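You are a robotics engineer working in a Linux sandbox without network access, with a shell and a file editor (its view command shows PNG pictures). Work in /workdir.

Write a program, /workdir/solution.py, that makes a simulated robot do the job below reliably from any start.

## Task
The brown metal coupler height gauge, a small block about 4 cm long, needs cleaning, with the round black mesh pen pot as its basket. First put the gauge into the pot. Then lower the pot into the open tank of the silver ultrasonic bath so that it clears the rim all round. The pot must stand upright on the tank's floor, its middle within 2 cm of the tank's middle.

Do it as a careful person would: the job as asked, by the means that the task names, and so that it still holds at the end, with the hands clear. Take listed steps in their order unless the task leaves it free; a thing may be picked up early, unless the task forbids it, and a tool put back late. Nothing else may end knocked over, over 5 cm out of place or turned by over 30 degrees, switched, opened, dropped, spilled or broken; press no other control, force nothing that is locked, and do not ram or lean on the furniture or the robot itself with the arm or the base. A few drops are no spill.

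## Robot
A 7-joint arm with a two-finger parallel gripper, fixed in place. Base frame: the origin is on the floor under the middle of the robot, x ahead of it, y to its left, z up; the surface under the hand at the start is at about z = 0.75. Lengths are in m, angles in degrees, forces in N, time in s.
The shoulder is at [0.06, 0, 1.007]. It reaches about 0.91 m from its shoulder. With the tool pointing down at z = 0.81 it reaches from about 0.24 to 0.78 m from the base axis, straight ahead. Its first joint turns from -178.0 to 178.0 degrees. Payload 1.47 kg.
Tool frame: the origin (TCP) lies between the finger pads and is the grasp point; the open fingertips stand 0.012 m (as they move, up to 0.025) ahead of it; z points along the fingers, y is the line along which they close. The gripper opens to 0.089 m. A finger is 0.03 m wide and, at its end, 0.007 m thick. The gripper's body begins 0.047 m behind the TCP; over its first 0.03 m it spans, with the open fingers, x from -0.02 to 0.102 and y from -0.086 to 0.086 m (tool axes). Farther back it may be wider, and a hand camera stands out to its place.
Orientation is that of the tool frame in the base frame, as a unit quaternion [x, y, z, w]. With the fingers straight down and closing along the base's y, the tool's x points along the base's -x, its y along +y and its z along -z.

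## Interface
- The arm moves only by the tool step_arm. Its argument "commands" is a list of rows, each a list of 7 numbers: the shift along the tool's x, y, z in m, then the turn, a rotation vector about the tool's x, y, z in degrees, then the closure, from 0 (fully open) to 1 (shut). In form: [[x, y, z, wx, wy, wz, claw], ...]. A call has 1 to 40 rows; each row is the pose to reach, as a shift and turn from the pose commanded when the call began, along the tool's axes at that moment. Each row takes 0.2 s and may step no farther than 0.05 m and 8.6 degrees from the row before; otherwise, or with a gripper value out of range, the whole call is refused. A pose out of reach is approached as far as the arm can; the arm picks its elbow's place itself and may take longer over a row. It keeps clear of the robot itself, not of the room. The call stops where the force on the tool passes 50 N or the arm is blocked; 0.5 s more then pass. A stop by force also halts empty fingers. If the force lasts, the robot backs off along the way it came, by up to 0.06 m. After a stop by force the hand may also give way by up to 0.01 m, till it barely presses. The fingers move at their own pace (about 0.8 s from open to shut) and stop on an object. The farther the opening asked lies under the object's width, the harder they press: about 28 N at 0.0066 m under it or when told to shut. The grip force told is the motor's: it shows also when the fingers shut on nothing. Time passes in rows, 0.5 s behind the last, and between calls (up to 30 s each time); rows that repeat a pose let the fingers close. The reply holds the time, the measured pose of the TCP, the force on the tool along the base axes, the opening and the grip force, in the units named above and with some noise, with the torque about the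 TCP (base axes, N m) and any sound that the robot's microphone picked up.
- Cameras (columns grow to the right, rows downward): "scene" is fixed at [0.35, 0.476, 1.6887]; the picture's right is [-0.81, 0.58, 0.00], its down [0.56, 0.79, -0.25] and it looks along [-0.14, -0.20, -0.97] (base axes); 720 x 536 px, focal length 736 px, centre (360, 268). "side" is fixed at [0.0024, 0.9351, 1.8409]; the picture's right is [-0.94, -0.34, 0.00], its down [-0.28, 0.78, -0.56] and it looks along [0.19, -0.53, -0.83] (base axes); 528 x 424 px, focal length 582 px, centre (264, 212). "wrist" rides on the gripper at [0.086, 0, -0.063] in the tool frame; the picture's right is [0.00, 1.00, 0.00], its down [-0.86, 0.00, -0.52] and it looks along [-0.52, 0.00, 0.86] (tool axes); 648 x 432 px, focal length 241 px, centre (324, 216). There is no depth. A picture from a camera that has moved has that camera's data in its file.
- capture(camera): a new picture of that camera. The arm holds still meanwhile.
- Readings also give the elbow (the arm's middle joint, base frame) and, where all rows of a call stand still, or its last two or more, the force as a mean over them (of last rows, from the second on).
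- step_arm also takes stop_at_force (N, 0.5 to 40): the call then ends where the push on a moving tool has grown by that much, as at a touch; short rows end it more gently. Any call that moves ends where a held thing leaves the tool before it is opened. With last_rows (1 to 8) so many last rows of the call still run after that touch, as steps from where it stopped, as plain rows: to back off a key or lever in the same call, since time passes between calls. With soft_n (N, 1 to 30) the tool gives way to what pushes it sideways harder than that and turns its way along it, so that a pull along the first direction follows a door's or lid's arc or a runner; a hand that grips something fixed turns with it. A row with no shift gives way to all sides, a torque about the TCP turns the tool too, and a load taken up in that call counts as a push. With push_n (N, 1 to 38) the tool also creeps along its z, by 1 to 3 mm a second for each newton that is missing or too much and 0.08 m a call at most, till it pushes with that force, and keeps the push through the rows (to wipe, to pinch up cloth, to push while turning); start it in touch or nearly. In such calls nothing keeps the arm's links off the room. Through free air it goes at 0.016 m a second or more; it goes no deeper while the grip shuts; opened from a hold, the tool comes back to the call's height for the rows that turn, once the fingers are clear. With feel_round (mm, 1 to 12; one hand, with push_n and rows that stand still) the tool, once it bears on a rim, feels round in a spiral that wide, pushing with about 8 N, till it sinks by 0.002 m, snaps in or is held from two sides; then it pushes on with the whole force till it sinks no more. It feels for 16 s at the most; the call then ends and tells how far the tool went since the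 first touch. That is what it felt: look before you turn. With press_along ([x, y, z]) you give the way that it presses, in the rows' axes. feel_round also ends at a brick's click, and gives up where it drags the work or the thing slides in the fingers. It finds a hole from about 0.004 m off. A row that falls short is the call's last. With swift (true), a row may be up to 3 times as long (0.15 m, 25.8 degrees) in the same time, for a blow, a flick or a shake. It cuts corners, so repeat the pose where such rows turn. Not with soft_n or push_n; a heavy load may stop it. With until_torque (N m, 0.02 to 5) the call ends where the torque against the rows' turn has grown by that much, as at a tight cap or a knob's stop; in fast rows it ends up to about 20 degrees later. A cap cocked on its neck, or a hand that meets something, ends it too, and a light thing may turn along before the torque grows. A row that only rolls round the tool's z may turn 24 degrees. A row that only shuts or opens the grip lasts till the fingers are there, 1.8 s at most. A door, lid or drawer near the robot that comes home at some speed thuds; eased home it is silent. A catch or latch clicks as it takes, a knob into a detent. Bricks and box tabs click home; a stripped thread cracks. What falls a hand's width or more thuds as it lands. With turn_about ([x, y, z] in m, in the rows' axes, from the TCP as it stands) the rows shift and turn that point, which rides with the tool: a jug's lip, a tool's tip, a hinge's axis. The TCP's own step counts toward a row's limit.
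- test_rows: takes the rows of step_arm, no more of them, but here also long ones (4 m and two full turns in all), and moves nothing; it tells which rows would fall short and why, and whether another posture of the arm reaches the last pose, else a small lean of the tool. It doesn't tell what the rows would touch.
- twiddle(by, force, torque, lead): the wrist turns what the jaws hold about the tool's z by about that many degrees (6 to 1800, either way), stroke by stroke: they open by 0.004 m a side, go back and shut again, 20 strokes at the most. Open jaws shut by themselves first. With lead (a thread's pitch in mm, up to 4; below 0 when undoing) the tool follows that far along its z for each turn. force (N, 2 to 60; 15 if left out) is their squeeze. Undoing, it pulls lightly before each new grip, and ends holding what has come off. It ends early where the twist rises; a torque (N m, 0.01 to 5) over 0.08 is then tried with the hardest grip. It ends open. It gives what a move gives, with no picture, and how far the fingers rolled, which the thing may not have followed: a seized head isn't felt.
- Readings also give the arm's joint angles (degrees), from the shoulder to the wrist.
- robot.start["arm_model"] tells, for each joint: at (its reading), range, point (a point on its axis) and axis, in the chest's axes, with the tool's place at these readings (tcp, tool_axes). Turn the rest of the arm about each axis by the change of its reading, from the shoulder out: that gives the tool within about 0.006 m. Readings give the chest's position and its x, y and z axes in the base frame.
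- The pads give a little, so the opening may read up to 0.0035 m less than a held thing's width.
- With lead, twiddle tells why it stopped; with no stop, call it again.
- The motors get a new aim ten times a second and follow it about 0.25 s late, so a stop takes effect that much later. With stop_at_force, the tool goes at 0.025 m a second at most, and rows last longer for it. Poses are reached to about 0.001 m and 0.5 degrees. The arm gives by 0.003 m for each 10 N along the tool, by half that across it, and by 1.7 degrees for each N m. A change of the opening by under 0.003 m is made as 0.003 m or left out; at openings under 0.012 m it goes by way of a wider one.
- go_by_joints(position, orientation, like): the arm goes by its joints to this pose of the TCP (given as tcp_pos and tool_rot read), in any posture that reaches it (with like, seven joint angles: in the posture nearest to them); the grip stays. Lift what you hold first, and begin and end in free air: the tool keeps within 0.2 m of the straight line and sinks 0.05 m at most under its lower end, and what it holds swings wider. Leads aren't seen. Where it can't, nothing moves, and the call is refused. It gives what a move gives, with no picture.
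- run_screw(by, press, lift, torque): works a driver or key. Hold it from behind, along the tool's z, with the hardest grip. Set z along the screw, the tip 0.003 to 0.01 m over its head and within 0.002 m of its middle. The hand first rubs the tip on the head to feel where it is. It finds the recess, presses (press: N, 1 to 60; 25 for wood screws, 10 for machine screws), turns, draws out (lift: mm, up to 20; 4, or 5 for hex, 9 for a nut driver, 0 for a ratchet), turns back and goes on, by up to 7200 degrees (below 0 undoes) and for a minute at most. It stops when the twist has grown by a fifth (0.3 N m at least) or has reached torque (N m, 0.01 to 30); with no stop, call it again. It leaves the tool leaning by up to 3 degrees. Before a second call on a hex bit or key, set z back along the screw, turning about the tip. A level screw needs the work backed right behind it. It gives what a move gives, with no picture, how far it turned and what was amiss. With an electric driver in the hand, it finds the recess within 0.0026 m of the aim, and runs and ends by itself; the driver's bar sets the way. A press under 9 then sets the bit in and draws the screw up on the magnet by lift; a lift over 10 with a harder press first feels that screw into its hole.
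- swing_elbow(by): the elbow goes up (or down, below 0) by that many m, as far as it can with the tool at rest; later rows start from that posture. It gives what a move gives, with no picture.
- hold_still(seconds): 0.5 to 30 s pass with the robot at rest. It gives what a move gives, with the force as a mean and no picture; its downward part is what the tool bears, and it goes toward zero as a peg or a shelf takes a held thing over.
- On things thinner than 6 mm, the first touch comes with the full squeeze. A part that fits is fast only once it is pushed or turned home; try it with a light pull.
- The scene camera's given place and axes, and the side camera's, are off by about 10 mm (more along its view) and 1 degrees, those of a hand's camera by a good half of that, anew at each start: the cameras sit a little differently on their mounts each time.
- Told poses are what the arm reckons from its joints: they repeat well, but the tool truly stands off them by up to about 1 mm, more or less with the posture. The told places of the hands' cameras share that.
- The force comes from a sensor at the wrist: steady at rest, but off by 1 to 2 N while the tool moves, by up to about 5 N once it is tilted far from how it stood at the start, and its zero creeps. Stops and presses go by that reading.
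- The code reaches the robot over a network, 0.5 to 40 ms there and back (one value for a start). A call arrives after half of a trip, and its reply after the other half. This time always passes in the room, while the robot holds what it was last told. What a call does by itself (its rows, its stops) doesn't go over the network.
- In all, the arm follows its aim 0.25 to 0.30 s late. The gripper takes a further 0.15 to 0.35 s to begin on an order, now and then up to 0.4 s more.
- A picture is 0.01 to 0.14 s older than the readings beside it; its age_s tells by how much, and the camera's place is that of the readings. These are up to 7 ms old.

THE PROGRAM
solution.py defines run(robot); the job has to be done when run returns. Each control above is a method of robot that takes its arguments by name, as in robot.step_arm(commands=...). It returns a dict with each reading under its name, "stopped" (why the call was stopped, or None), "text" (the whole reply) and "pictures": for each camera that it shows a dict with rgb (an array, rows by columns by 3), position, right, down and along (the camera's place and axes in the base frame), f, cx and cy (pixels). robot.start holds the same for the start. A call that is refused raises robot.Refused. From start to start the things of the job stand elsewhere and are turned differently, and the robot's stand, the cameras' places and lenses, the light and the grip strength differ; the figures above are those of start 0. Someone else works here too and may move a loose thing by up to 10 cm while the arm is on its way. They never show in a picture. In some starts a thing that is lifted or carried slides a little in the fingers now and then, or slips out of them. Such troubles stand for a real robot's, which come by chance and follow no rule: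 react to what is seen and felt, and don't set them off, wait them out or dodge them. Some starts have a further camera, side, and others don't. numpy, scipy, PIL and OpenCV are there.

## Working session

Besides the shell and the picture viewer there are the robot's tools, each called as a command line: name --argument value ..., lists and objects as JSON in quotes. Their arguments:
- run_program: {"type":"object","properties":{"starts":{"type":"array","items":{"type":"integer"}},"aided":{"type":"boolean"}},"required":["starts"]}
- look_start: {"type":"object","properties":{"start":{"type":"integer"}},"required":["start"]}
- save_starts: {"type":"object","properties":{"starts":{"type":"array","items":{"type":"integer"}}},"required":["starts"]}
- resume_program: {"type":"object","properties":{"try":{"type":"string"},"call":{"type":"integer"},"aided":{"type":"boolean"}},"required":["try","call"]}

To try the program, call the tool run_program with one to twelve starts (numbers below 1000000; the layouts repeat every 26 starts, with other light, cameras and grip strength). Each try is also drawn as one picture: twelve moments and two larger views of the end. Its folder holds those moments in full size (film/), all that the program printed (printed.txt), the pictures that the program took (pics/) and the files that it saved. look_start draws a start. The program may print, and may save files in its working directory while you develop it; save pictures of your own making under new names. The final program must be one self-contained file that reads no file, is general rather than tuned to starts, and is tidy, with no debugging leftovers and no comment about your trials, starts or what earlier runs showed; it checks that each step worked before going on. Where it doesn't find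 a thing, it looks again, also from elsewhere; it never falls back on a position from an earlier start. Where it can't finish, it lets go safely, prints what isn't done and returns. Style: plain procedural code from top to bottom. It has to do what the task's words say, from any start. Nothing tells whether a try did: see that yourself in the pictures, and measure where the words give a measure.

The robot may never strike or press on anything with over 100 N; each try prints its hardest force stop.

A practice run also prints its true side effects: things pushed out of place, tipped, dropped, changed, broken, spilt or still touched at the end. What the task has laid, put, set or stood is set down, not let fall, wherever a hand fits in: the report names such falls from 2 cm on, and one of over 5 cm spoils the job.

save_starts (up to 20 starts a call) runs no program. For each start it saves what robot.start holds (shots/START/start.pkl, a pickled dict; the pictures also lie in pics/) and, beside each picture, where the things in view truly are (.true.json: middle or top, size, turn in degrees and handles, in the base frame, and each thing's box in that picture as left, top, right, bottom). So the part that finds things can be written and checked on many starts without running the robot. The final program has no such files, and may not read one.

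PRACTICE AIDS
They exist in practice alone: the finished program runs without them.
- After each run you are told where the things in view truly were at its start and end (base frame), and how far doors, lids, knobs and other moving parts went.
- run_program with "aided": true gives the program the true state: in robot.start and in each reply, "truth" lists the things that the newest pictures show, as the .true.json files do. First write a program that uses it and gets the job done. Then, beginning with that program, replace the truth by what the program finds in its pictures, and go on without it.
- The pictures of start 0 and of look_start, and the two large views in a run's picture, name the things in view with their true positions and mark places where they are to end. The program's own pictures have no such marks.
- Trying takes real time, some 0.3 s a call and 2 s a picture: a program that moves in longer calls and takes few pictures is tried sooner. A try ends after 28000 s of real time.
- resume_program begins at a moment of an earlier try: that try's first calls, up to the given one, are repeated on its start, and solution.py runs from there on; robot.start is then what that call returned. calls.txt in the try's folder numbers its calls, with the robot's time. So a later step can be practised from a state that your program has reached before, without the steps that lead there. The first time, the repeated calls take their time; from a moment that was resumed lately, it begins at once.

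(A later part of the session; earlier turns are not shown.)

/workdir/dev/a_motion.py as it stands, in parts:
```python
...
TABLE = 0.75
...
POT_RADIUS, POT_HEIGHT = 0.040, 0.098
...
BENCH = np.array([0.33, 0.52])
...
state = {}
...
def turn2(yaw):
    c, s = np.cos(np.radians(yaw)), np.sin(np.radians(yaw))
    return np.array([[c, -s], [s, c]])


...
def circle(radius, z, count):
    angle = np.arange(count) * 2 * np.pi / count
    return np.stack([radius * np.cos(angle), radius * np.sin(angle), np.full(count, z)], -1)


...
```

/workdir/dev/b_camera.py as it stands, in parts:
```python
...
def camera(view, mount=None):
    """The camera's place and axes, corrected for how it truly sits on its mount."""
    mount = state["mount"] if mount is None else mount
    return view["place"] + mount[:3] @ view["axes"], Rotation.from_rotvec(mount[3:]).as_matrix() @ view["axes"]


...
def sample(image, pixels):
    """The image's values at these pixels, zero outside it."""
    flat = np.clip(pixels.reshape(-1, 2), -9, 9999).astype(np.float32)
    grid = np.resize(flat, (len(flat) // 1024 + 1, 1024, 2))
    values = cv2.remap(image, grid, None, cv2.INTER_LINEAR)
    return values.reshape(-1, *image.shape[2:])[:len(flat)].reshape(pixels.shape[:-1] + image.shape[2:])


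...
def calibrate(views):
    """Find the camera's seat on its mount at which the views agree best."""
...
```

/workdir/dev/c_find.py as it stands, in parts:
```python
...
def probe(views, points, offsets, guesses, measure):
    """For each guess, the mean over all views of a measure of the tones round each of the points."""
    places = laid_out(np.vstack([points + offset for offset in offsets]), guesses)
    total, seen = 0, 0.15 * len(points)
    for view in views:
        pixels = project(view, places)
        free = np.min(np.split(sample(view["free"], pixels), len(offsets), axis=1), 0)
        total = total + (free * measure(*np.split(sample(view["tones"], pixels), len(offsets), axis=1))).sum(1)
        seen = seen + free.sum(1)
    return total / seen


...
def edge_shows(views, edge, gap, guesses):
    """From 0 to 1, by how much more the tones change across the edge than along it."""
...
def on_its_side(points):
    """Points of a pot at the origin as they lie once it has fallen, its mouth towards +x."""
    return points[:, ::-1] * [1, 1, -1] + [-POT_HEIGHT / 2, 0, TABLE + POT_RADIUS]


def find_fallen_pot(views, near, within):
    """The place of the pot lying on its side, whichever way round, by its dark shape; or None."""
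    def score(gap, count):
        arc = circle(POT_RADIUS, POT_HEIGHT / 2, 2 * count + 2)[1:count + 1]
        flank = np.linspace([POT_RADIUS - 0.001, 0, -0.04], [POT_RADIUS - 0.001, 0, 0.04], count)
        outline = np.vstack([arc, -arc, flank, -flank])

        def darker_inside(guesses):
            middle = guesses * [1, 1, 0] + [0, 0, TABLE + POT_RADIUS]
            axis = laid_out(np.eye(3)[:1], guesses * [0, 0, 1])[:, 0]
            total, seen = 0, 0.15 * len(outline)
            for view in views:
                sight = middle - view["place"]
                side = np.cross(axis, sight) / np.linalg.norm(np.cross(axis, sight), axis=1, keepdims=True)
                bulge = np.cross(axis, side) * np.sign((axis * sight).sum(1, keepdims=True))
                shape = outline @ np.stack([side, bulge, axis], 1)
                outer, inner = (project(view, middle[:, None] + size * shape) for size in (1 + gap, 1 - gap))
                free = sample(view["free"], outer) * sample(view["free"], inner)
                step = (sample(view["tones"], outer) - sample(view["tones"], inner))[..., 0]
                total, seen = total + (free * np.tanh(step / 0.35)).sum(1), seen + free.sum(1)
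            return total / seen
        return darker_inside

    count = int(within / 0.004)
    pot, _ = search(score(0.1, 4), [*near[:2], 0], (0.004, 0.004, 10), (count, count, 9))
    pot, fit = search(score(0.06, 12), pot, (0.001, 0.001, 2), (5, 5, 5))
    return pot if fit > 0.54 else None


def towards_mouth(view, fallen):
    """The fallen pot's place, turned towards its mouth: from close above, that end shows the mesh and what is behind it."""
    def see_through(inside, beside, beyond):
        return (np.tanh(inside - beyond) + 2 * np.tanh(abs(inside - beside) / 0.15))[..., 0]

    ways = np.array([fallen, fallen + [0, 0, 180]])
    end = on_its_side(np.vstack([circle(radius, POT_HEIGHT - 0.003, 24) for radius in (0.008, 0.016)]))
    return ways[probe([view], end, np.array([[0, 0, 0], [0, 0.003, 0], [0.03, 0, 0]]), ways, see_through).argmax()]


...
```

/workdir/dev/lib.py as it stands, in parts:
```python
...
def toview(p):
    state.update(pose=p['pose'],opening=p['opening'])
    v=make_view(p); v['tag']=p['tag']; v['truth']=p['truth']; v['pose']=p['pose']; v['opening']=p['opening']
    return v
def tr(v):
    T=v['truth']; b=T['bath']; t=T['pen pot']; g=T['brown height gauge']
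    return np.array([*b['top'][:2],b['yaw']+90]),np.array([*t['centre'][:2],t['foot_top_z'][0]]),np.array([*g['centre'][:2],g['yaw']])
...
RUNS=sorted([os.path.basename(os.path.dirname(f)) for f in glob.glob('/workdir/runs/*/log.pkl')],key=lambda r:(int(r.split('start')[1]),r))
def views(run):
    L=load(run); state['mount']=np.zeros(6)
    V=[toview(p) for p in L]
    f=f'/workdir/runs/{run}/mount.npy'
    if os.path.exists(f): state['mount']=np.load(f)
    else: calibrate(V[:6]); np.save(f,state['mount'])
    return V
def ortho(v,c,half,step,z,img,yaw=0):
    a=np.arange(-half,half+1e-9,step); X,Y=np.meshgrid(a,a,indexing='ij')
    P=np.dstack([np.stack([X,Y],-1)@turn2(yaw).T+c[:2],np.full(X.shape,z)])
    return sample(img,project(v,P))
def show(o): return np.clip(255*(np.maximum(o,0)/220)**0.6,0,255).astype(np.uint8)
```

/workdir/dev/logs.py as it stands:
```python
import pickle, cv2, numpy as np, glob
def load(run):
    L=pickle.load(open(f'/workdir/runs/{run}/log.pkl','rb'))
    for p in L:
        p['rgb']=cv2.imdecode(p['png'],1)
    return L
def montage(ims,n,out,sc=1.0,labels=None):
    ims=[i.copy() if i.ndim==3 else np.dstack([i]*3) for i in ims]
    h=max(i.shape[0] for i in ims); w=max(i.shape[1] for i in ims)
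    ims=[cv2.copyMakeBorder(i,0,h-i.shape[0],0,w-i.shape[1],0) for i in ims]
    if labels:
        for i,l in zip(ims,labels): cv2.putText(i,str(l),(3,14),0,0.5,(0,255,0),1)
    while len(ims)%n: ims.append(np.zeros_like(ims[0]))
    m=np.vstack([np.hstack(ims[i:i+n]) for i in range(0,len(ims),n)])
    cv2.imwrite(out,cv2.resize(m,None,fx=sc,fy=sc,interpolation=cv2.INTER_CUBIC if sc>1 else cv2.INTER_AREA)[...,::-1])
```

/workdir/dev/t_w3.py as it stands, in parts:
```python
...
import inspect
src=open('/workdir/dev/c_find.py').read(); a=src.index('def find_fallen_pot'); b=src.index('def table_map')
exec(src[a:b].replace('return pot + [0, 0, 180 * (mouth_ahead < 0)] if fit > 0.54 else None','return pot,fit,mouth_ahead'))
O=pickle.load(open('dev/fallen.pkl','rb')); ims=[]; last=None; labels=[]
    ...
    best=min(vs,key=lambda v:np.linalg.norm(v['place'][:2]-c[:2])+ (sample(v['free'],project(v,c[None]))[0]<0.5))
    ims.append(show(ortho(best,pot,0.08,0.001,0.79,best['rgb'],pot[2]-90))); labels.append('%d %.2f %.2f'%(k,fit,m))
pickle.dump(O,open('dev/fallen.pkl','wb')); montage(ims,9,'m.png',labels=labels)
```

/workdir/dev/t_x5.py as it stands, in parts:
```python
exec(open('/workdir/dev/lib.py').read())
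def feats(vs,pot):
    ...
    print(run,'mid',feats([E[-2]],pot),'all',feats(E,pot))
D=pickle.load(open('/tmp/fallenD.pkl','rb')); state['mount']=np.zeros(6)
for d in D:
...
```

resume_program --try "030_start70" --call 366 --aided true

```text
start 70: the program ran to its end; ended at 989 s after 109 calls; force stops 0; side effects: pen pot was let fall 4 cm into its place; picture: runs/038_start70/film.png
truly, at the start (base frame, m): brown height gauge middle [0.221, 0.6, 0.756], turned 64.0 degrees; pen pot middle [0.245, 0.51, 0.799], turned 162.0 degrees; bath top [0.426, 0.421, 0.81], turned -93.0 degrees; wheelset middle [0.034, 0.465, 0.768], turned -59.0 degrees; wheelset middle [0.044, 0.524, 0.768], turned -102.0 degrees; wheelset middle [0.036, 0.542, 0.768], turned -86.0 degrees; flat wagon middle [0.11, 0.42, 0.772], turned -90.0 degrees; goods van middle [0.11, 0.57, 0.787], turned -90.0 degrees; track rubber middle [-0.18, 0.46, 0.76], turned -75.0 degrees; open wagon middle [-0.04, 0.68, 0.785], turned -90.0 degrees
truly, at the end (base frame, m): brown height gauge middle [0.219, 0.431, 0.772], turned -6.0 degrees; pen pot middle [0.222, 0.46, 0.799], turned 159.0 degrees; bath top [0.426, 0.421, 0.81], turned -93.0 degrees; goods van middle [0.11, 0.57, 0.787], turned -90.0 degrees; flat wagon middle [0.11, 0.42, 0.772], turned -90.0 degrees; wheelset middle [0.034, 0.465, 0.768], turned -59.0 degrees; wheelset middle [0.044, 0.524, 0.768], turned -102.0 degrees; wheelset middle [0.036, 0.542, 0.768], turned -86.0 degrees; ultrasonic bath timer knob middle [0.328, 0.393, 0.782], turned to 0.0 degrees (shut 0.0, open 270.0); ultrasonic bath middle [0.426, 0.421, 0.84], turned -93.0 degrees; ultrasonic bath power button middle [0.33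, 0.332, 0.776], slid to -0.0 (shut 0.0, open 0.002); direction slider middle [0.051, 0.76, 0.815], slid to 0.018 (shut 0.0, open 0.018); open wagon middle [-0.04, 0.68, 0.785], turned -90.0 degrees; throttle power key middle [0.091, 0.77, 0.81], slid to -0.0 (shut 0.0, open 0.002); wash bottle middle [0.429, 0.655, 0.855], turned 180.0 degrees
truly, parts that move: ultrasonic bath timer knob turns from 0 (shut) to 270 (open) degrees: 0 at the start, 0 to 0 on the way, 0 at the end; label printer power button slides from 0 (shut) to 2 (open) mm: -0 at the start, -0 to -0 on the way, -0 at the end; throttle power key slides from 0 (shut) to 2 (open) mm: -0 at the start, -0 to -0 on the way, -0 at the end; direction slider slides from 0 (shut) to 18 (open) mm: 18 at the start, 18 to 18 on the way, 18 at the end; speed knob turns from 0 (shut) to 270 (open) degrees: 0 at the start, 0 to 0 on the way, 0 at the end; ultrasonic bath power button slides from 0 (shut) to 2 (open) mm: -0 at the start, -0 to -0 on the way, -0 at the end; open wagon axle turns from 0 (shut) to 360 (open) degrees: -0 at the start, -0 to -0 on the way, -0 at the end
Not done: the gauge is not in the pot, and the loaded pot does not stand in the middle of the tank; the gauge was not found.
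```

resume_program --try "030_start70" --call 223 --aided true

```text
start 70: the program ran to its end; ended at 1653 s after 525 calls; force stops 0; side effects: none; picture: runs/039_start70/film.png
truly, at the start (base frame, m): brown height gauge middle [0.221, 0.6, 0.756], turned 64.0 degrees; pen pot middle [0.245, 0.51, 0.799], turned 162.0 degrees; bath top [0.426, 0.421, 0.81], turned -93.0 degrees; wheelset middle [0.034, 0.465, 0.768], turned -59.0 degrees; wheelset middle [0.044, 0.524, 0.768], turned -102.0 degrees; wheelset middle [0.036, 0.542, 0.768], turned -86.0 degrees; flat wagon middle [0.11, 0.42, 0.772], turned -90.0 degrees; goods van middle [0.11, 0.57, 0.787], turned -90.0 degrees; track rubber middle [-0.18, 0.46, 0.76], turned -75.0 degrees; open wagon middle [-0.04, 0.68, 0.785], turned -90.0 degrees
truly, at the end (base frame, m): brown height gauge middle [0.244, 0.493, 0.773], turned -27.0 degrees; pen pot middle [0.235, 0.52, 0.799], turned 131.0 degrees; bath top [0.426, 0.421, 0.81], turned -93.0 degrees; goods van middle [0.11, 0.57, 0.787], turned -90.0 degrees; flat wagon middle [0.11, 0.42, 0.772], turned -90.0 degrees; wheelset middle [0.034, 0.465, 0.768], turned -59.0 degrees; wheelset middle [0.044, 0.524, 0.768], turned -102.0 degrees; wheelset middle [0.036, 0.542, 0.768], turned -86.0 degrees; ultrasonic bath timer knob middle [0.328, 0.393, 0.782], turned to 0.0 degrees (shut 0.0, open 270.0); ultrasonic bath middle [0.426, 0.421, 0.84], turned -93.0 degrees; ultrasonic bath power button middle [0.33, 0.332, 0.776], slid to -0.0 (shut 0.0, open 0.002); direction slider middle [0.051, 0.76, 0.815], slid to 0.018 (shut 0.0, open 0.018); open wagon middle [-0.04, 0.68, 0.785], turned -90.0 degrees; throttle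 power key middle [0.091, 0.77, 0.81], slid to -0.0 (shut 0.0, open 0.002); wash bottle middle [0.429, 0.655, 0.855], turned 180.0 degrees
truly, parts that move: ultrasonic bath timer knob turns from 0 (shut) to 270 (open) degrees: 0 at the start, 0 to 0 on the way, 0 at the end; label printer power button slides from 0 (shut) to 2 (open) mm: -0 at the start, -0 to -0 on the way, -0 at the end; throttle power key slides from 0 (shut) to 2 (open) mm: -0 at the start, -0 to -0 on the way, -0 at the end; direction slider slides from 0 (shut) to 18 (open) mm: 18 at the start, 18 to 18 on the way, 18 at the end; speed knob turns from 0 (shut) to 270 (open) degrees: 0 at the start, 0 to 0 on the way, 0 at the end; ultrasonic bath power button slides from 0 (shut) to 2 (open) mm: -0 at the start, -0 to -0 on the way, -0 at the end
slip at [0.219, 0.335, 0.859, -98.183, 1.953, 14.776] ['stand_pot_up']
slip at [0.208, 0.33, 0.87, -92.288, 0.952, 15.095] ['stand_pot_up']
slip at [0.256, 0.574, 0.864, -89.121, 13.806, 43.524] ['stand_pot_up']
slip at [0.264, 0.573, 0.875, -83.257, 18.803, 44.074] ['stand_pot_up']
Not done: the gauge is not in the pot, and the loaded pot does not stand in the middle of the tank; the gauge was not found.
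```

```bash
cd /workdir && grep -v "find_b\|find_pot\|find_gauge" runs/038_start70/trace.txt | cut -c1-190 | head -40; echo ======; grep  "stand_pot_up\|fallen_grip\|truth\|STOP\|SHORT\|free_spot\|holds" runs/039_start70/trace.txt | cut -c1-170 | head -110
```

```text
  find_fallen_pot [0.217, 0.461, 86.0] | t788 [0.27, 0.44, 1.099, -169.445, 0.0, 0.0] 0.0334 F 0.0 j [63, 1, 0, 54] 
locate True | t788 [0.27, 0.44, 1.099, -169.445, 0.0, 0.0] 0.0334 F 0.0 j [63, 1, 0, 54] 
  travel True | t801 [0.152, 0.443, 0.888, -164.933, 14.424, 3.994] 0.0334 F 0.1 j [74, 9, -20, 83] 
      truth g [0.219, 0.464, 0.76] -83.0 176 p [0.218, 0.463, 0.789] 90
  towards_mouth [0.217, 0.461, 266.0] | t801 [0.152, 0.443, 0.888, -164.933, 14.424, 3.994] 0.0334 F 0.1 j [74, 9, -20, 83] 
  fallen_grip ([0.215, 0.424, 0.793, -95.751, -0.365, 44.168],0.019) | t801 [0.152, 0.443, 0.888, -164.933, 14.424, 3.994] 0.0334 F 0.1 j [74, 9, -20, 83] 
  travel True | t812 [0.216, 0.362, 0.857, -95.602, -0.495, 44.288] 0.0885 F 0.1 j [130, -80, -8, -34] 
    lower_to True | t817 [0.215, 0.424, 0.793, -95.943, -0.049, 43.906] 0.0885 F 0.0 j [175, -111, 18, -58] 
    grip True | t820 [0.215, 0.424, 0.793, -95.943, -0.049, 43.906] 0.079 F 11.9 j [175, -111, 18, -58] 
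  close_on True | t820 [0.215, 0.424, 0.793, -95.943, -0.049, 43.906] 0.079 F 11.9 j [175, -111, 18, -58] 
  free_spot [0.223, 0.463, 0.836, -104.333, -11.388, -44.568] | t820 [0.215, 0.424, 0.793, -95.943, -0.049, 43.906] 0.079 F 11.9 j [175, -111, 18, -58] 
      travel True | t827 [0.222, 0.463, 0.894, -104.567, -11.492, -44.608] 0.079 F 11.3 j [86, -28, 13, -14] 
   STOP stopped in row 16: the force on the tool changed by as much as was asked; the commanded pose now lie [0.223, 0.463, 0.838, -104.567, -11.492, -44.608] [-0.3, -0.2, -0.6]
    set_down True | t834 [0.224, 0.463, 0.906, -104.119, -11.06, -44.601] 0.0889 F 0.0 j [86, -28, 12, -15] 
  put_down None | t834 [0.224, 0.463, 0.906, -104.119, -11.06, -44.601] 0.0889 F 0.0 j [86, -28, 12, -15] 
stand_pot_up None | t834 [0.224, 0.463, 0.906, -104.119, -11.06, -44.601] 0.0889 F 0.0 j [86, -28, 12, -15] 
locate True | t860 [0.27, 0.44, 1.099, -169.445, 0.0, 0.0] 0.0334 F 0.1 j [53, 12, 0, 54] 
  travel True | t869 [0.155, 0.441, 0.946, -164.933, 14.327, 3.865] 0.0334 F 0.1 j [58, 24, -14, 76] 
      truth g [0.219, 0.431, 0.772] -6.0 90 p [0.222, 0.46, 0.799] 0
look_into_pot {..} | t869 [0.155, 0.441, 0.946, -164.933, 14.327, 3.865] 0.0334 F 0.1 j [58, 24, -14, 76] 
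pot_holds_gauge False | t869 [0.155, 0.441, 0.946, -164.933, 14.327, 3.865] 0.0334 F 0.1 j [58, 24, -14, 76] 
locate False | t982 [0.13, 0.47, 1.1, -152.344, -0.306, -0.193] 0.0334 F 0.0 j [84, -3, 0, 54] 
  grip False | t988 [0.13, 0.47, 1.1, -152.344, -0.306, -0.193] 0.0 F 18.0 j [84, -3, 0, 54] 
let_go None | t988 [0.13, 0.47, 1.1, -152.344, -0.306, -0.193] 0.0 F 18.0 j [84, -3, 0, 54] 
======
      truth g [0.223, 0.353, 0.76] -89.0 176 p [0.222, 0.353, 0.789] 90
      truth g [0.223, 0.353, 0.76] -89.0 176 p [0.222, 0.353, 0.789] 90
  fallen_grip ([0.218, 0.335, 0.794, -98.0, 2.088, 14.854],0.025) | t510 [0.157, 0.338, 0.887, -164.818, 14.193, 3.978] 0.0346 F 0.0 j [95, -15, -28, 85] 
  free_spot [0.233, 0.461, 0.794, -93.0, 0.785, 14.979] | t527 [0.218, 0.335, 0.794, -98.183, 2.278, 14.752] 0.0783 F 11.4 j [135, -79, -26, -2] 
   STOP stopped in row 4: the held thing left the tool; the commanded pose is now the measured one [0.219, 0.335, 0.859, -98.183, 1.953, 14.776] [0.2, 0.3, 0.1]
stand_pot_up None | t530 [0.219, 0.335, 0.859, -98.183, 1.953, 14.776] 0.0 F 18.2 j [115, -58, -36, 6] 
      truth g [0.219, 0.352, 0.76] -91.0 179 p [0.22, 0.352, 0.789] 91
      truth g [0.219, 0.352, 0.76] -91.0 179 p [0.22, 0.352, 0.789] 91
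  fallen_grip ([0.216, 0.334, 0.794, -100.0, 2.605, 14.772],0.023) | t607 [0.156, 0.337, 0.886, -164.933, 14.68, 3.796] 0.0338 F 0.1 j [89, -8, -25, 83] 
  free_spot [0.209, 0.329, 0.794, -93.25, 0.85, 14.976] | t625 [0.216, 0.334, 0.794, -100.063, 2.518, 14.704] 0.0771 F 10.8 j [126, -67, -13, -9] 
   STOP stopped in row 2: the force on the tool changed by as much as was asked; the commanded pose now lies [0.209, 0.328, 0.796, -93.189, 0.829, 15.182] [0.0, 0.3, -1.0
stand_pot_up None | t637 [0.209, 0.329, 0.894, -93.268, 0.988, 14.684] 0.0889 F 0.2 j [106, -46, -29, -2] 
      truth g [0.209, 0.345, 0.76] -83.0 179 p [0.21, 0.346, 0.789] 91
      truth g [0.209, 0.345, 0.76] -83.0 179 p [0.21, 0.346, 0.789] 91
      truth g [0.209, 0.345, 0.76] -83.0 179 p [0.21, 0.346, 0.789] 91
      truth g [0.209, 0.345, 0.76] -83.0 179 p [0.21, 0.346, 0.789] 91
  fallen_grip ([0.208, 0.33, 0.794, -92.0, 0.523, 14.991],0.028) | t789 [0.15, 0.317, 0.887, -150.078, 12.928, 7.261] 0.0338 F 0.1 j [69, 11, -10, 57] 
  free_spot [0.248, 0.601, 0.794, -91.014, 15.426, 14.382] | t806 [0.208, 0.33, 0.794, -92.288, 0.703, 14.859] 0.0775 F 11.5 j [106, -41, 11, -34] 
   STOP stopped in row 5: the held thing left the tool; the commanded pose is now the measured one [0.208, 0.33, 0.87, -92.288, 0.952, 15.095] [0.2, 0.1, -0.5]
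stand_pot_up None | t810 [0.208, 0.33, 0.87, -92.288, 0.786, 14.938] 0.0 F 17.6 j [91, -30, -11, -17] 
      truth g [0.213, 0.358, 0.76] -82.0 176 p [0.212, 0.351, 0.789] 90
  fallen_grip ([0.114, 0.752, 0.794, -170.0, -2.2, 12.474],0.020) | t848 [0.057, 0.721, 0.887, -150.442, 12.919, 7.329] 0.0338 F 0.0 j [94, 1, -16, 70] 
   STOP stopped in row 22: the force on the tool changed by as much as was asked; the commanded pose now lie [0.114, 0.75, 0.808, -169.956, -2.145, 12.606] [-0.8, -1.3, 0
stand_pot_up None | t862 [0.119, 0.734, 0.882, -170.071, -2.123, 12.496] 0.0889 F 0.1 j [81, 6, -2, 75] 
      truth g [0.213, 0.358, 0.76] -82.0 176 p [0.212, 0.351, 0.789] 90
      truth g [0.213, 0.358, 0.76] -82.0 176 p [0.212, 0.351, 0.789] 90
      truth g [0.213, 0.358, 0.76] -82.0 176 p [0.212, 0.351, 0.789] 90
      truth g [0.213, 0.358, 0.76] -82.0 176 p [0.212, 0.351, 0.789] 90
  fallen_grip ([0.21, 0.337, 0.794, -92.0, 0.523, 14.991],0.028) | t1018 [0.154, 0.324, 0.887, -150.078, 12.978, 7.512] 0.0338 F 0.0 j [64, 15, -7, 54] 
  free_spot [0.248, 0.601, 0.794, -91.014, 15.426, 14.382] | t1034 [0.211, 0.338, 0.794, -92.125, 0.768, 15.1] 0.0783 F 11.2 j [101, -34, 19, -40] 
   STOP stopped in row 3: the force on the tool changed by as much as was asked; the commanded pose now lies [0.248, 0.602, 0.794, -91.237, 15.731, 14.426] [0.1, -0.2, -0
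stand_pot_up None | t1050 [0.248, 0.601, 0.894, -91.237, 15.811, 14.505] 0.0889 F 0.0 j [91, -18, -8, -7] 
      truth g [0.259, 0.622, 0.76] -85.0 176 p [0.26, 0.614, 0.789] 90
  fallen_grip ([0.256, 0.574, 0.793, -88.729, 13.389, 43.486],0.014) | t1088 [0.194, 0.594, 0.886, -165.047, 14.415, 4.094] 0.0338 F 0.1 j [70, 14, -25, 82] 
  free_spot [0.233, 0.511, 0.836, -67.0, 17.974, -42.343] | t1108 [0.256, 0.573, 0.793, -89.121, 13.806, 43.524] 0.0802 F 10.4 j [108, -34, 140, -140] 
   STOP stopped in row 5: the held thing left the tool; the commanded pose is now the measured one [0.256, 0.574, 0.864, -89.121, 13.806, 43.524] [0.3, 0.1, -0.2]
stand_pot_up None | t1112 [0.256, 0.574, 0.864, -89.121, 13.806, 43.524] 0.0 F 18.1 j [104, -28, 124, -130] 
      truth g [0.265, 0.626, 0.76] -84.0 176 p [0.266, 0.613, 0.789] 90
  fallen_grip ([0.264, 0.573, 0.793, -83.158, 18.714, 44.253],0.014) | t1153 [0.202, 0.592, 0.886, -164.818, 14.628, 4.151] 0.0338 F 0.0 j [90, -11, -12, 72] 
  free_spot [0.232, 0.582, 0.836, -38.333, 36.083, -28.531] | t1173 [0.264, 0.573, 0.793, -83.34, 18.922, 44.169] 0.0806 F 9.1 j [50, 19, -152, 115] 
   STOP stopped in row 6: the held thing left the tool; the commanded pose is now the measured one [0.264, 0.573, 0.875, -83.257, 18.803, 44.074] [0.4, -0.3, -0.4]
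stand_pot_up None | t1177 [0.264, 0.573, 0.875, -83.34, 18.922, 44.169] 0.0 F 17.5 j [47, 19, -132, 95] 
      truth g [0.3, 0.621, 0.765] -100.0 98 p [0.311, 0.595, 0.789] 90
  fallen_grip ([0.308, 0.594, 0.794, -97.024, 10.432, -11.221],0.010) | t1214 [0.244, 0.576, 0.886, -165.047, 14.415, 4.094] 0.0338 F 0.1 j [70, 7, -21, 74] 
  free_spot [0.233, 0.557, 0.794, -94.274, 10.958, -10.707] | t1232 [0.308, 0.594, 0.795, -96.791, 10.323, -11.279] 0.0806 F 9.4 j [63, 14, -26, 0] 
   STOP stopped in row 3: the force on the tool changed by as much as was asked; the commanded pose now lies [0.233, 0.557, 0.795, -94.17, 10.763, -10.395] [-0.1, -0.5, -
stand_pot_up None | t1246 [0.233, 0.557, 0.893, -94.745, 11.04, -10.466] 0.0889 F 0.2 j [64, 18, -23, 3] 
      truth g [0.232, 0.584, 0.761] -93.0 125 p [0.232, 0.559, 0.789] 91
  fallen_grip ([0.228, 0.519, 0.793, -92.249, 6.509, 43.687],0.014) | t1283 [0.166, 0.539, 0.887, -164.933, 14.424, 3.994] 0.0334 F 0.0 j [67, 17, -25, 85] 
   SHORT row 2 (row 2: joint 1 at its end (1 is at the shoulder); short by 0.006 m and 0.0 degrees)
stand_pot_up None | t1296 [0.22, 0.458, 0.858, -92.274, 6.353, 43.897] 0.0889 F 0.1 j [175, -94, 49, -80] 
      truth g [0.232, 0.584, 0.761] -93.0 125 p [0.232, 0.559, 0.789] 91
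  fallen_grip ([0.228, 0.519, 0.793, -92.249, 6.509, 43.687],0.015) | t1333 [0.167, 0.539, 0.887, -165.162, 14.661, 3.995] 0.0338 F 0.1 j [90, -8, -16, 79] 
   SHORT row 2 (row 2: joint 1 at its end (1 is at the shoulder); short by 0.006 m and 0.0 degrees)
stand_pot_up None | t1346 [0.22, 0.456, 0.857, -92.099, 6.203, 43.835] 0.0889 F 0.0 j [174, -94, 49, -80] 
      truth g [0.232, 0.584, 0.761] -93.0 125 p [0.232, 0.559, 0.789] 91
  fallen_grip ([0.231, 0.556, 0.794, -96.0, 0.0, 0.0],0.027) | t1383 [0.167, 0.54, 0.887, -165.047, 14.332, 3.852] 0.0334 F 0.1 j [89, -7, -16, 79] 
  free_spot [0.233, 0.556, 0.794, -93.5, 14.972, -0.916] | t1400 [0.231, 0.556, 0.794, -95.838, -0.085, -0.077] 0.0783 F 9.6 j [72, 1, -1, -11] 
   STOP stopped in row 3: the force on the tool changed by as much as was asked; the commanded pose now lies [0.233, 0.557, 0.795, -93.516, 14.862, -0.7] [0.1, 0.0, -0.5]
stand_pot_up None | t1413 [0.232, 0.557, 0.893, -93.353, 15.258, -0.934] 0.0889 F 0.1 j [80, -3, -17, 1] 
      truth g [0.243, 0.584, 0.761] -92.0 122 p [0.248, 0.558, 0.789] 90
  fallen_grip ([0.244, 0.52, 0.793, -269.346, 8.808, 33.83],0.019) | t1450 [0.181, 0.538, 0.887, -164.933, 14.311, 3.979] 0.0334 F 0.1 j [90, -9, -15, 76] 
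  free_spot [0.232, 0.523, 0.835, -231.333, 34.988, -43.724] | t1470 [0.245, 0.52, 0.793, -269.491, 9.063, 33.601] 0.0802 F 9.4 j [100, -23, 110, 63] 
   STOP stopped in row 16: the force on the tool changed by as much as was asked; the commanded pose now lie [0.232, 0.522, 0.837, -231.273, 35.074, -43.565] [0.0, 0.0, -
stand_pot_up None | t1485 [0.232, 0.522, 0.906, -231.217, 34.968, -43.471] 0.0889 F 0.2 j [108, -46, -5, 122] 
      truth g [0.244, 0.493, 0.773] -27.0 90 p [0.235, 0.52, 0.799] 0
pot_holds_gauge False | t1526 [0.17, 0.501, 0.944, -165.047, 14.588, 3.653] 0.0334 F 0.0 j [61, 22, -20, 80] 
```

```bash
cd /workdir && cat > dev/t_x6.py <<'EOF'
exec(open('/workdir/dev/lib.py').read())
src=open('/workdir/dev/c_find.py').read(); a=src.index('def find_fallen_pot'); b=src.index('def towards_mouth')
exec(src[a:b].replace('return pot if fit > 0.54 else None','return pot,fit'))
ims=[];labels=[]
for run in ['038_start70','039_start70']:
    V=views(run); L=load(run)
    for i,(v,p) in enumerate(zip(V,L)):
        if v['tag']=='look_into_pot' and p['belief']['pot'][2]<0.76:
            pot=p['belief']['pot']; ims.append(show(ortho(v,pot,0.06,0.0004,0.76,v['rgb']))); labels.append(run)
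        if v['tag']=='stand_pot_up':
            vs=V[i-6:i]; m=BENCH
            pot,fit=find_fallen_pot(vs,v['place'],0.04)
            p2,f2=find_fallen_pot([v],pot,0.012)
            print(run,i,pot,round(fit,2),p2,round(f2,2),p['truth']['pen pot']['centre'])
            ims.append(show(ortho(v,pot,0.09,0.0006,0.79,v['rgb'],pot[2]-90))); labels.append('%d %.2f %.2f'%(i,fit,f2))
for run in RUNS:
    if int(run[:3])<31 or int(run[:3])>37: continue
    V=views(run); L=load(run); E=[v for v in V if v['tag']=='ends']
    if E: print(run,L[-1]['belief']['fallen'],find_fallen_pot([E[-2]],L[-1]['belief']['fallen'],0.012),L[-1]['truth']['pen pot']['centre'])
montage(ims,5,'m.png',labels=labels)
EOF
python dev/t_x6.py
```

```text
038_start70 6 [  0.217    0.4609 -94.    ] 0.72 [ 0.216   0.4629 86.    ] 0.73 [0.218, 0.463, 0.789]
039_start70 13 [ 0.2214  0.3558 80.    ] 0.64 [ 0.2244  0.3618 -8.    ] 0.52 [0.222, 0.353, 0.789]
039_start70 27 [ 0.2197  0.3552 80.    ] 0.66 [  0.2197   0.3612 -10.    ] 0.54 [0.22, 0.352, 0.789]
039_start70 55 [  0.2098   0.3499 -94.    ] 0.61 [ 0.2088  0.3489 88.    ] 0.56 [0.21, 0.346, 0.789]
039_start70 62 [ 0.1146  0.7535 10.    ] 0.55 [0.1076 0.7625 2.    ] 0.5 [0.212, 0.351, 0.789]
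039_start70 90 [  0.2111   0.3582 -92.    ] 0.61 [  0.2101   0.3562 -92.    ] 0.62 [0.212, 0.351, 0.789]
039_start70 97 [  0.2587   0.6107 -94.    ] 0.84 [  0.2587   0.6127 -94.    ] 0.74 [0.26, 0.614, 0.789]
039_start70 104 [  0.2654   0.6102 -92.    ] 0.84 [  0.2644   0.6122 -92.    ] 0.73 [0.266, 0.613, 0.789]
039_start70 111 [ 0.3095  0.5942 84.    ] 0.75 [ 0.3125  0.6062 -6.    ] 0.53 [0.311, 0.595, 0.789]
039_start70 118 [  0.2304   0.5564 -94.    ] 0.84 [ 0.2304  0.5584 86.    ] 0.74 [0.232, 0.559, 0.789]
039_start70 125 [  0.2305   0.5564 -94.    ] 0.84 [  0.2295   0.5554 -90.    ] 0.57 [0.232, 0.559, 0.789]
039_start70 132 [  0.2306   0.5558 -94.    ] 0.84 [ 0.2316  0.5558 78.    ] 0.52 [0.232, 0.559, 0.789]
039_start70 139 [  0.2461   0.5558 -92.    ] 0.84 [ 0.2461  0.5578 88.    ] 0.7 [0.248, 0.558, 0.789]
037_start33 [ 0.289  0.462 94.   ] (array([ 0.297,  0.457, 20.   ]), np.float32(0.4311571)) [0.29, 0.465, 0.789]
034_start49 [  0.324   0.641 156.   ] (array([  0.325,   0.641, -26.   ]), np.float32(0.70302355)) [0.324, 0.642, 0.789]
035_start55 [  0.293   0.541 268.   ] (array([  0.295,   0.541, -92.   ]), np.float32(0.6605417)) [0.294, 0.541, 0.789]
031_start70 [  0.217   0.461 -94.   ] (array([  0.217,   0.466, -94.   ]), np.float32(0.6883921)) [0.218, 0.463, 0.789]
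032_start70 [  0.221   0.355 262.   ] (array([  0.233,   0.351, -60.   ]), np.float32(0.3860644)) [0.222, 0.353, 0.789]
036_start73 [  0.33    0.674 -92.   ] (array([  0.329,   0.676, -90.   ]), np.float32(0.73056394)) [0.331, 0.677, 0.789]
```

View /workdir/m.png

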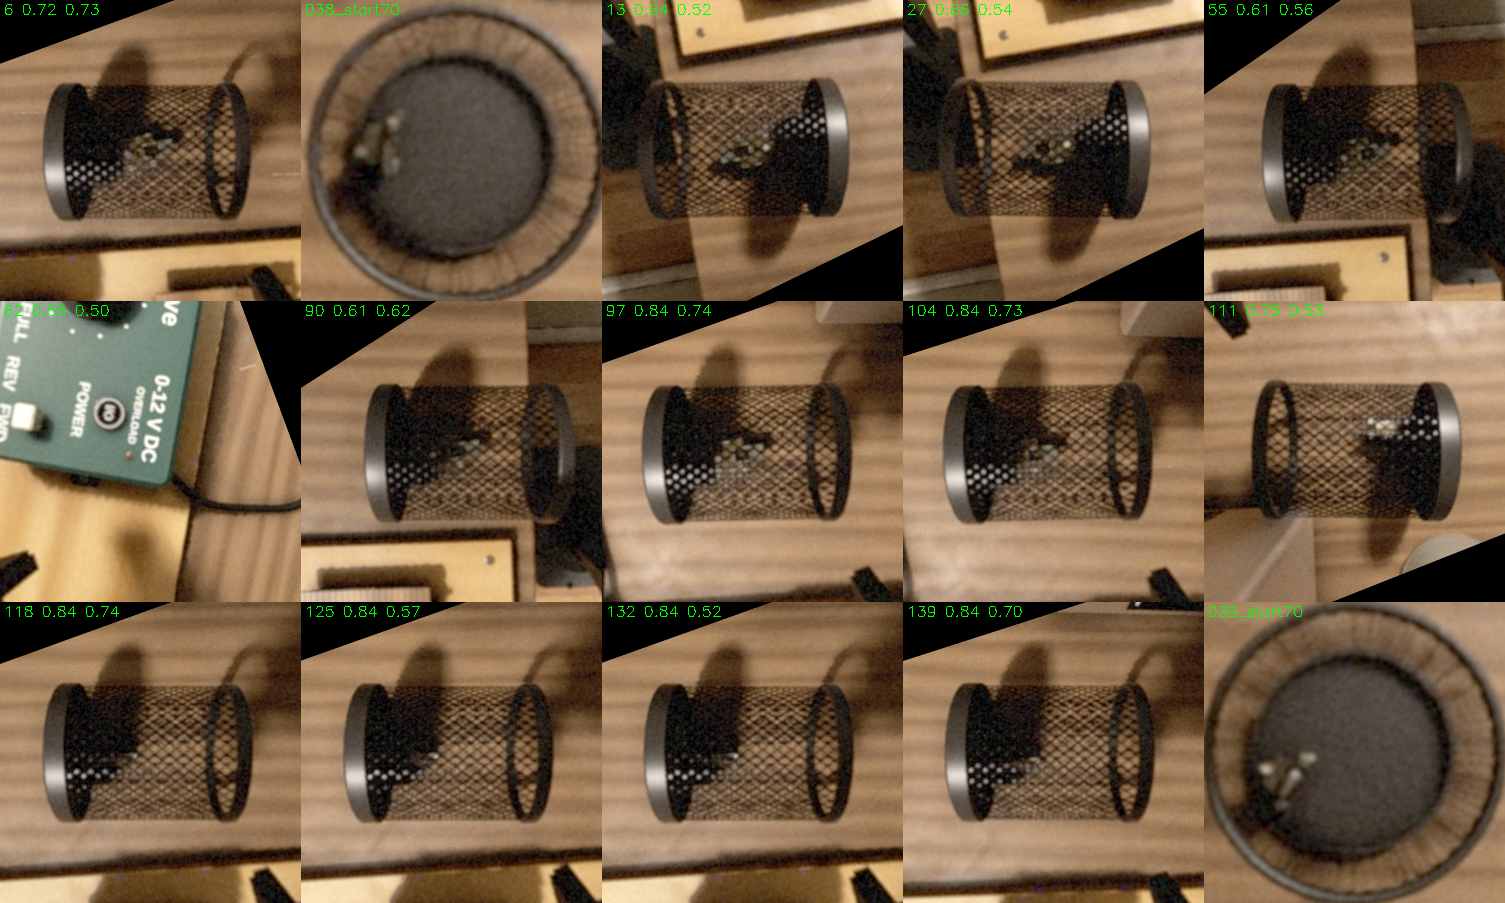

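```bash
cd /workdir && cat > dev/t_x7.py <<'EOF'
exec(open('/workdir/dev/lib.py').read())
src=open('/workdir/dev/c_find.py').read(); a=src.index('def find_fallen_pot'); b=src.index('def towards_mouth')
base=src[a:b].replace('return pot if fit > 0.54 else None','return pot,fit').replace('return total / seen','return total / seen*(np.linalg.norm(guesses[:,:2]-EX[:2],axis=1)>EXR)')
exec(base.replace('find_fallen_pot','f0'))
exec(base.replace('find_fallen_pot','f1').replace('step = (sample(view["tones"], outer) - sample(view["tones"], inner))[..., 0]','o,i=sample(view["tones"], outer),sample(view["tones"], inner); step=(o-i)[...,0]+2*np.minimum(i[...,1]+0.1,0)'))
def rings(vs,pot):
    def arc(z,a0,a1,n=16):
        a=np.radians(np.linspace(a0,a1,n)); return on_its_side(np.stack([0.04*np.cos(a),0.04*np.sin(a),np.full(n,z)],-1))
    out=[]
    for ends in ((0,0.008),(POT_HEIGHT,POT_HEIGHT-0.008)):
        P=np.vstack([arc(z,115,245) for z in ends]); E=(P,np.tile([1.,0,0],(len(P),1)))
        G=np.array([[*(pot[:2]+turn2(pot[2])[:,0]*d),pot[2]] for d in np.arange(-0.004,0.0041,0.001)])
        out.append(edge_shows(vs,E,0.002,G).max())
    return np.round(out,2)
k=int(sys.argv[1])
if k==0:
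    D=pickle.load(open('/tmp/fallenD.pkl','rb')); state['mount']=np.zeros(6)
    for d in [D[i] for i in (0,3,7,9,10,12,13,17,19,20,22,23,24,26,27,31)]:
        vs=[{a:(b.astype(np.float32) if a in('rgb','tones','free') else b) for a,b in v.items()} for v in d['vs']]
        EX,EXR=d['pot'],-1; t0,t1=f0(vs,d['pot'],0.02),f1(vs,d['pot'],0.02)
        EXR=0.07; a0,a1=f0(vs,BENCH,0.26),f1(vs,BENCH,0.26)
        print(d['k'],d['run'],'true %.2f %.2f'%(t0[1],t1[1]),rings(vs,t1[0]),'false %.2f %.2f'%(a0[1],a1[1]),a0[0],rings(vs,a0[0]),a1[0],rings(vs,a1[0]),flush=True)
else:
    for run in [r for r in RUNS if r[:3]=='028']+[r for r in RUNS if r[:3]=='029'][2:]:
        state['mount']=np.zeros(6); vs=[toview(p) for p in load(run)[:6]]; calibrate(vs)
        EX,EXR=tr(vs[-1])[1],0.1; a0,a1=f0(vs,BENCH,0.26),f1(vs,BENCH,0.26)
        print(run,'false %.2f %.2f'%(a0[1],a1[1]),a0[0],rings(vs,a0[0]),a1[0],rings(vs,a1[0]),flush=True)
EOF
(python dev/t_x7.py 0 > /tmp/o0 2>&1 &  python dev/t_x7.py 1 > /tmp/o1 2>&1; wait); cat /tmp/o0 /tmp/o1
```

```text
0 013_start33 true 0.69 0.69 [0.32 0.3 ] false 0.45 0.45 [  0.178   0.507 -90.   ] [0. 0.] [  0.178   0.507 -90.   ] [0. 0.]
3 013_start33 true 0.64 0.64 [0.26 0.36] false 0.49 0.49 [  0.442   0.743 -30.   ] [0.17 0.03] [  0.442   0.743 -30.   ] [0.17 0.03]
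7 013_start34 true 0.64 0.64 [0.3  0.24] false 0.49 0.40 [  0.107   0.782 -92.   ] [0.   0.12] [  0.439   0.781 -52.   ] [0.21 0.06]
9 019_start34 true 0.45 0.45 [0.14 0.24] false 0.49 0.49 [  0.18    0.558 -90.   ] [0. 0.] [  0.18    0.558 -90.   ] [0. 0.]
10 019_start34 true 0.62 0.62 [0.28 0.26] false 0.45 0.45 [  0.18    0.561 -90.   ] [0. 0.] [  0.18    0.561 -90.   ] [0. 0.]
12 021_start34 true 0.66 0.66 [0.34 0.37] false 0.52 0.49 [ 0.132  0.758 -6.   ] [0.18 0.25] [ 0.132  0.758 -6.   ] [0.18 0.25]
13 023_start49 true 0.80 0.80 [0.4  0.31] false 0.46 0.46 [  0.18    0.555 -90.   ] [0. 0.] [  0.18    0.555 -90.   ] [0. 0.]
17 023_start49 true 0.69 0.69 [0.12 0.08] false 0.50 0.43 [ 0.13   0.756 -6.   ] [0.22 0.19] [  0.18   0.56 -90.  ] [0. 0.]
19 028_start55 true 0.67 0.67 [0.3  0.28] false 0.38 0.40 [  0.197   0.324 -92.   ] [0.42 0.02] [  0.229   0.606 -90.   ] [0. 0.]
20 028_start59 true 0.72 0.72 [0.29 0.35] false 0.48 0.48 [  0.179   0.508 -90.   ] [0. 0.] [  0.179   0.508 -90.   ] [0. 0.]
22 030_start70 true 0.57 0.57 [0.18 0.2 ] false 0.51 0.51 [ 0.115  0.753 10.   ] [0.   0.34] [ 0.115  0.753 10.   ] [0.   0.34]
23 030_start70 true 0.60 0.60 [0.2  0.23] false 0.46 0.46 [  0.099   0.769 -88.   ] [0.   0.32] [  0.099   0.769 -88.   ] [0.   0.32]
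24 030_start70 true 0.56 0.56 [0.14 0.2 ] false 0.52 0.51 [0.113 0.755 6.   ] [0.   0.38] [0.113 0.755 6.   ] [0.   0.38]
26 030_start70 true 0.55 0.55 [0.16 0.23] false 0.51 0.51 [ 0.115  0.752 10.   ] [0.   0.33] [ 0.115  0.752 10.   ] [0.   0.33]
27 030_start70 true 0.56 0.56 [0.17 0.26] false 0.46 0.46 [  0.099   0.769 -88.   ] [0.   0.31] [  0.099   0.769 -88.   ] [0.   0.31]
31 030_start73 true 0.78 0.78 [0.15 0.2 ] false 0.42 0.42 [  0.229   0.606 -90.   ] [0. 0.] [  0.229   0.606 -90.   ] [0. 0.]
028_start52 false 0.44 0.44 [  0.389   0.744 -28.   ] [0.15 0.  ] [  0.389   0.744 -28.   ] [0.15 0.  ]
028_start53 false 0.49 0.46 [ 0.133  0.755 -6.   ] [0.22 0.27] [0.136 0.286 2.   ] [0.   0.02]
028_start54 false 0.51 0.51 [  0.179   0.557 -90.   ] [0. 0.] [  0.179   0.557 -90.   ] [0. 0.]
028_start55 false 0.44 0.44 [  0.229   0.609 -88.   ] [0. 0.] [  0.229   0.609 -88.   ] [0. 0.]
028_start56 false 0.51 0.51 [  0.181   0.606 -90.   ] [0. 0.] [  0.181   0.606 -90.   ] [0. 0.]
028_start57 false 0.49 0.49 [  0.181   0.556 -90.   ] [0. 0.] [  0.181   0.556 -90.   ] [0. 0.]
028_start58 false 0.48 0.41 [ 0.179  0.757 -8.   ] [0.22 0.27] [  0.229   0.557 -90.   ] [0. 0.]
028_start59 false 0.47 0.47 [  0.179   0.507 -90.   ] [0. 0.] [  0.179   0.507 -90.   ] [0. 0.]
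028_start60 false 0.51 0.51 [  0.178   0.557 -90.   ] [0. 0.] [  0.178   0.557 -90.   ] [0. 0.]
028_start61 false 0.51 0.51 [  0.18    0.606 -90.   ] [0. 0.] [  0.18    0.606 -90.   ] [0. 0.]
028_start62 false 0.45 0.45 [  0.179   0.509 -88.   ] [0. 0.] [  0.179   0.509 -88.   ] [0. 0.]
028_start63 false 0.40 0.39 [ 0.142  0.768 74.   ] [0.21 0.  ] [ 0.142  0.768 74.   ] [0.21 0.  ]
029_start64 false 0.40 0.40 [  0.229   0.555 -92.   ] [0. 0.] [  0.229   0.555 -92.   ] [0. 0.]
029_start65 false 0.50 0.48 [  0.179   0.559 -90.   ] [0. 0.] [  0.179   0.559 -90.   ] [0. 0.]
029_start66 false 0.50 0.50 [  0.18    0.555 -90.   ] [0. 0.] [  0.18    0.555 -90.   ] [0. 0.]
029_start67 false 0.46 0.46 [  0.179   0.565 -90.   ] [0. 0.] [  0.179   0.565 -90.   ] [0. 0.]
029_start68 false 0.51 0.50 [  0.179   0.607 -88.   ] [0. 0.] [  0.179   0.607 -88.   ] [0. 0.]
029_start69 false 0.49 0.49 [  0.131   0.556 -90.   ] [0. 0.] [  0.131   0.556 -90.   ] [0. 0.]
```

```bash
cd /workdir && cat > dev/t_x8.py <<'EOF'
exec(open('/workdir/dev/lib.py').read())
def f(v,pot):
    flank=np.array([[x,y,TABLE+2*POT_RADIUS-0.002] for x in np.linspace(-0.03,0.03,13) for y in np.linspace(-0.018,0.018,9)])
    out=[]
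    for d in (0.0015,0.002,0.003):
        out.append(probe([v],flank,np.array([[0,0,0],[0,d,0],[0,-d,0]]),pot,lambda a,b,c:np.tanh(abs(2*a-b-c)[...,0]/0.3))[0])
    def see_through(inside, beside, beyond):
        return (np.tanh(inside - beyond) + 2 * np.tanh(abs(inside - beside) / 0.15))[..., 0]
    ways = np.array([pot, pot + [0, 0, 180]])
    end = on_its_side(np.vstack([circle(radius, POT_HEIGHT - 0.003, 24) for radius in (0.008, 0.016)]))
    return np.round(out,2),np.round(probe([v], end, np.array([[0, 0, 0], [0, 0.003, 0], [0.03, 0, 0]]), ways, see_through),2)
import re
for run in ['038_start70','039_start70']:
    V=views(run); T=[np.array(eval(x)) for x in re.findall(r'towards_mouth (\[.*?\])',open('runs/%s/trace.txt'%run).read())]
    for v,pot in zip([v for v in V if v['tag']=='stand_pot_up'],T): print(run,pot,*f(v,pot))
for run in RUNS:
    if int(run[:3])<31 or int(run[:3])>37: continue
    V=views(run); L=load(run); E=[v for v in V if v['tag']=='ends']
    if E: print(run,*f(E[-2],L[-1]['belief']['fallen']), *f(E[-2],L[-1]['belief']['fallen']+[-0.12,0,0]))
EOF
python dev/t_x8.py
```

```text
038_start70 [  0.217   0.461 266.   ] [0.57 0.61 0.61] [1.27 0.43]
039_start70 [  0.221   0.356 262.   ] [0.54 0.59 0.61] [1.6  0.66]
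039_start70 [  0.22    0.355 260.   ] [0.54 0.59 0.61] [1.41 0.53]
039_start70 [  0.209   0.351 268.   ] [0.54 0.57 0.59] [0.98 0.9 ]
039_start70 [  0.114   0.753 190.   ] [0.32 0.36 0.42] [0.76 0.35]
039_start70 [  0.211   0.358 -92.   ] [0.56 0.59 0.59] [1.03 0.88]
039_start70 [  0.259   0.611 -94.   ] [0.58 0.61 0.67] [0.91 0.34]
039_start70 [  0.266   0.61  -92.   ] [0.55 0.61 0.62] [1.03 0.31]
039_start70 [  0.309   0.593 264.   ] [0.6  0.66 0.66] [0.98 0.39]
039_start70 [  0.231   0.556 266.   ] [0.56 0.59 0.58] [1.1 0.3]
039_start70 [  0.231   0.556 -94.   ] [0.56 0.58 0.6 ] [1.11 0.34]
039_start70 [  0.231   0.556 264.   ] [0.6  0.61 0.62] [1.02 0.34]
039_start70 [  0.246   0.556 -92.   ] [0.56 0.61 0.61] [1.3  0.34]
037_start33 [0.65 0.67 0.69] [1.15 0.4 ] [0.06 0.09 0.12] [0.51 0.  ]
034_start49 [0.56 0.58 0.56] [0.06 1.13] [0.2  0.27 0.31] [0.   0.41]
035_start55 [0.62 0.62 0.59] [1.26 0.1 ] [0.1  0.12 0.14] [0. 0.]
031_start70 [0.57 0.6  0.63] [1.25 0.38] [0.03 0.04 0.07] [0.6 0. ]
032_start70 [0.6  0.64 0.62] [1.48 0.49] [0.03 0.05 0.08] [0.46 0.  ]
036_start73 [0.62 0.66 0.63] [1.13 0.12] [0.04 0.06 0.1 ] [0.   0.34]
```

```bash
cd /workdir && cat > dev/t_x9.py <<'EOF'
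exec(open('/workdir/dev/lib.py').read())
import re
C=[]
for run in ['038_start70','039_start70']:
    V=views(run); T=[np.array(eval(x)) for x in re.findall(r'towards_mouth (\[.*?\])',open('runs/%s/trace.txt'%run).read())]
    for v,pot in zip([v for v in V if v['tag']=='stand_pot_up'],T):
        v['place'],v['axes']=camera(v)
        if pot[0]>0.15: C.append((run,v,pot))
for run in RUNS:
    if int(run[:3])<31 or int(run[:3])>37: continue
    V=views(run); L=load(run); E=[v for v in V if v['tag']=='ends']
    if E:
        v=E[-2]; v['place'],v['axes']=camera(v); C.append((run,v,L[-1]['belief']['fallen']+[0,0,180*('49' in run)]))
pickle.dump(C,open('/tmp/closeC.pkl','wb'))
EOF
python dev/t_x9.py; cat > dev/t_x10.py <<'EOF'
exec(open('/workdir/dev/lib.py').read())
C=pickle.load(open('/tmp/closeC.pkl','rb')); state['mount']=np.zeros(6); R=[]
for run,v,pot in C:
  F=[]
  for sh in (0,-0.003,0.003):
    p=pot+[*(turn2(pot[2])[:,0]*sh),0]
    G=np.array([p,p+[0,0,180]]); f=[]
    def d(pts,offs,m):
        s=probe([v],pts,np.array(offs,float),G,m); f.append(s[0]-s[1])
    end=on_its_side(np.vstack([circle(r,POT_HEIGHT-0.003,24) for r in (0.008,0.016)]))
    wide=np.array([[POT_HEIGHT/2-0.003,y,TABLE+z] for y in np.linspace(-0.026,0.026,14) for z in (0.035,0.042,0.049,0.056)])
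    for P in (end,wide):
        d(P,[[0,0,0],[0.03,0,0]],lambda a,b:np.tanh(a-b)[...,0])
        d(P,[[0,0,0],[0,0.003,0]],lambda a,b:np.tanh(abs(a-b)/0.15)[...,0])
        d(P,[[0,0,0],[0,0.002,0],[0,-0.002,0]],lambda a,b,c:np.minimum(a,np.minimum(b,c))[...,0])
        d(P,[[0,0,0]],lambda a:a[...,1])
    F.append(f)
  print(run,np.round(F[0],2),np.round(np.min(F,0),2)); R.append(np.min(F,0))
R=np.array(R); print(R.min(0))
EOF
python dev/t_x10.py
```

```text
038_start70 [0.52 0.16 0.7  0.86 0.47 0.2  0.46 0.75] [0.35 0.1  0.52 0.75 0.33 0.08 0.23 0.56]
039_start70 [ 0.69  0.13 -0.34  0.37  0.46  0.06 -0.57  0.31] [ 0.56  0.05 -0.64  0.29  0.41 -0.03 -0.7   0.24]
039_start70 [ 0.74  0.07 -0.31  0.35  0.5   0.13 -0.53  0.32] [ 0.64  0.02 -0.55  0.23  0.48 -0.02 -0.64  0.22]
039_start70 [ 0.16 -0.04 -0.82  0.03  0.16 -0.09 -0.8  -0.  ] [ 0.12 -0.08 -0.82  0.03  0.13 -0.12 -0.86 -0.1 ]
039_start70 [ 0.21 -0.03 -0.77  0.13  0.21 -0.09 -0.81  0.01] [ 0.21 -0.03 -0.77  0.13  0.21 -0.09 -0.84 -0.  ]
039_start70 [0.27 0.15 0.55 0.83 0.27 0.08 0.38 0.68] [0.16 0.05 0.41 0.69 0.16 0.01 0.22 0.47]
039_start70 [0.27 0.22 0.5  0.85 0.28 0.06 0.35 0.66] [ 0.17  0.11  0.36  0.65  0.16 -0.08  0.2   0.43]
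039_start70 [0.29 0.15 0.55 0.86 0.28 0.1  0.34 0.64] [ 0.21  0.03  0.39  0.71  0.18 -0.    0.17  0.45]
039_start70 [0.38 0.21 0.63 0.9  0.4  0.15 0.4  0.78] [0.29 0.14 0.46 0.78 0.3  0.05 0.22 0.57]
039_start70 [0.37 0.2  0.63 0.91 0.37 0.09 0.43 0.77] [0.25 0.12 0.45 0.78 0.27 0.   0.21 0.58]
039_start70 [0.32 0.18 0.66 0.89 0.33 0.17 0.46 0.79] [0.29 0.12 0.49 0.76 0.23 0.07 0.22 0.59]
039_start70 [0.46 0.25 0.63 0.86 0.44 0.21 0.42 0.77] [0.32 0.05 0.48 0.79 0.32 0.07 0.21 0.59]
037_start33 [0.25 0.25 0.82 0.29 0.12 0.26 0.78 0.33] [ 0.15  0.24  0.59  0.11 -0.03  0.2   0.52  0.23]
034_start49 [0.58 0.24 0.71 0.76 0.53 0.46 0.49 0.62] [ 0.48  0.24  0.26  0.64  0.34  0.23 -0.02  0.49]
035_start55 [0.55 0.3  0.48 0.58 0.5  0.18 0.37 0.47] [0.47 0.06 0.42 0.48 0.41 0.1  0.11 0.34]
031_start70 [0.62 0.13 0.6  0.85 0.5  0.08 0.39 0.71] [0.42 0.08 0.43 0.67 0.36 0.07 0.23 0.46]
032_start70 [ 0.73  0.13 -0.23  0.41  0.49  0.07 -0.47  0.31] [ 0.63 -0.05 -0.58  0.28  0.39  0.07 -0.68  0.25]
036_start73 [0.45 0.26 0.85 0.72 0.25 0.2  0.82 0.58] [0.28 0.14 0.67 0.51 0.07 0.1  0.4  0.38]
[ 0.1206 -0.0849 -0.8224  0.0272 -0.0256 -0.1156 -0.8556 -0.0983]
```

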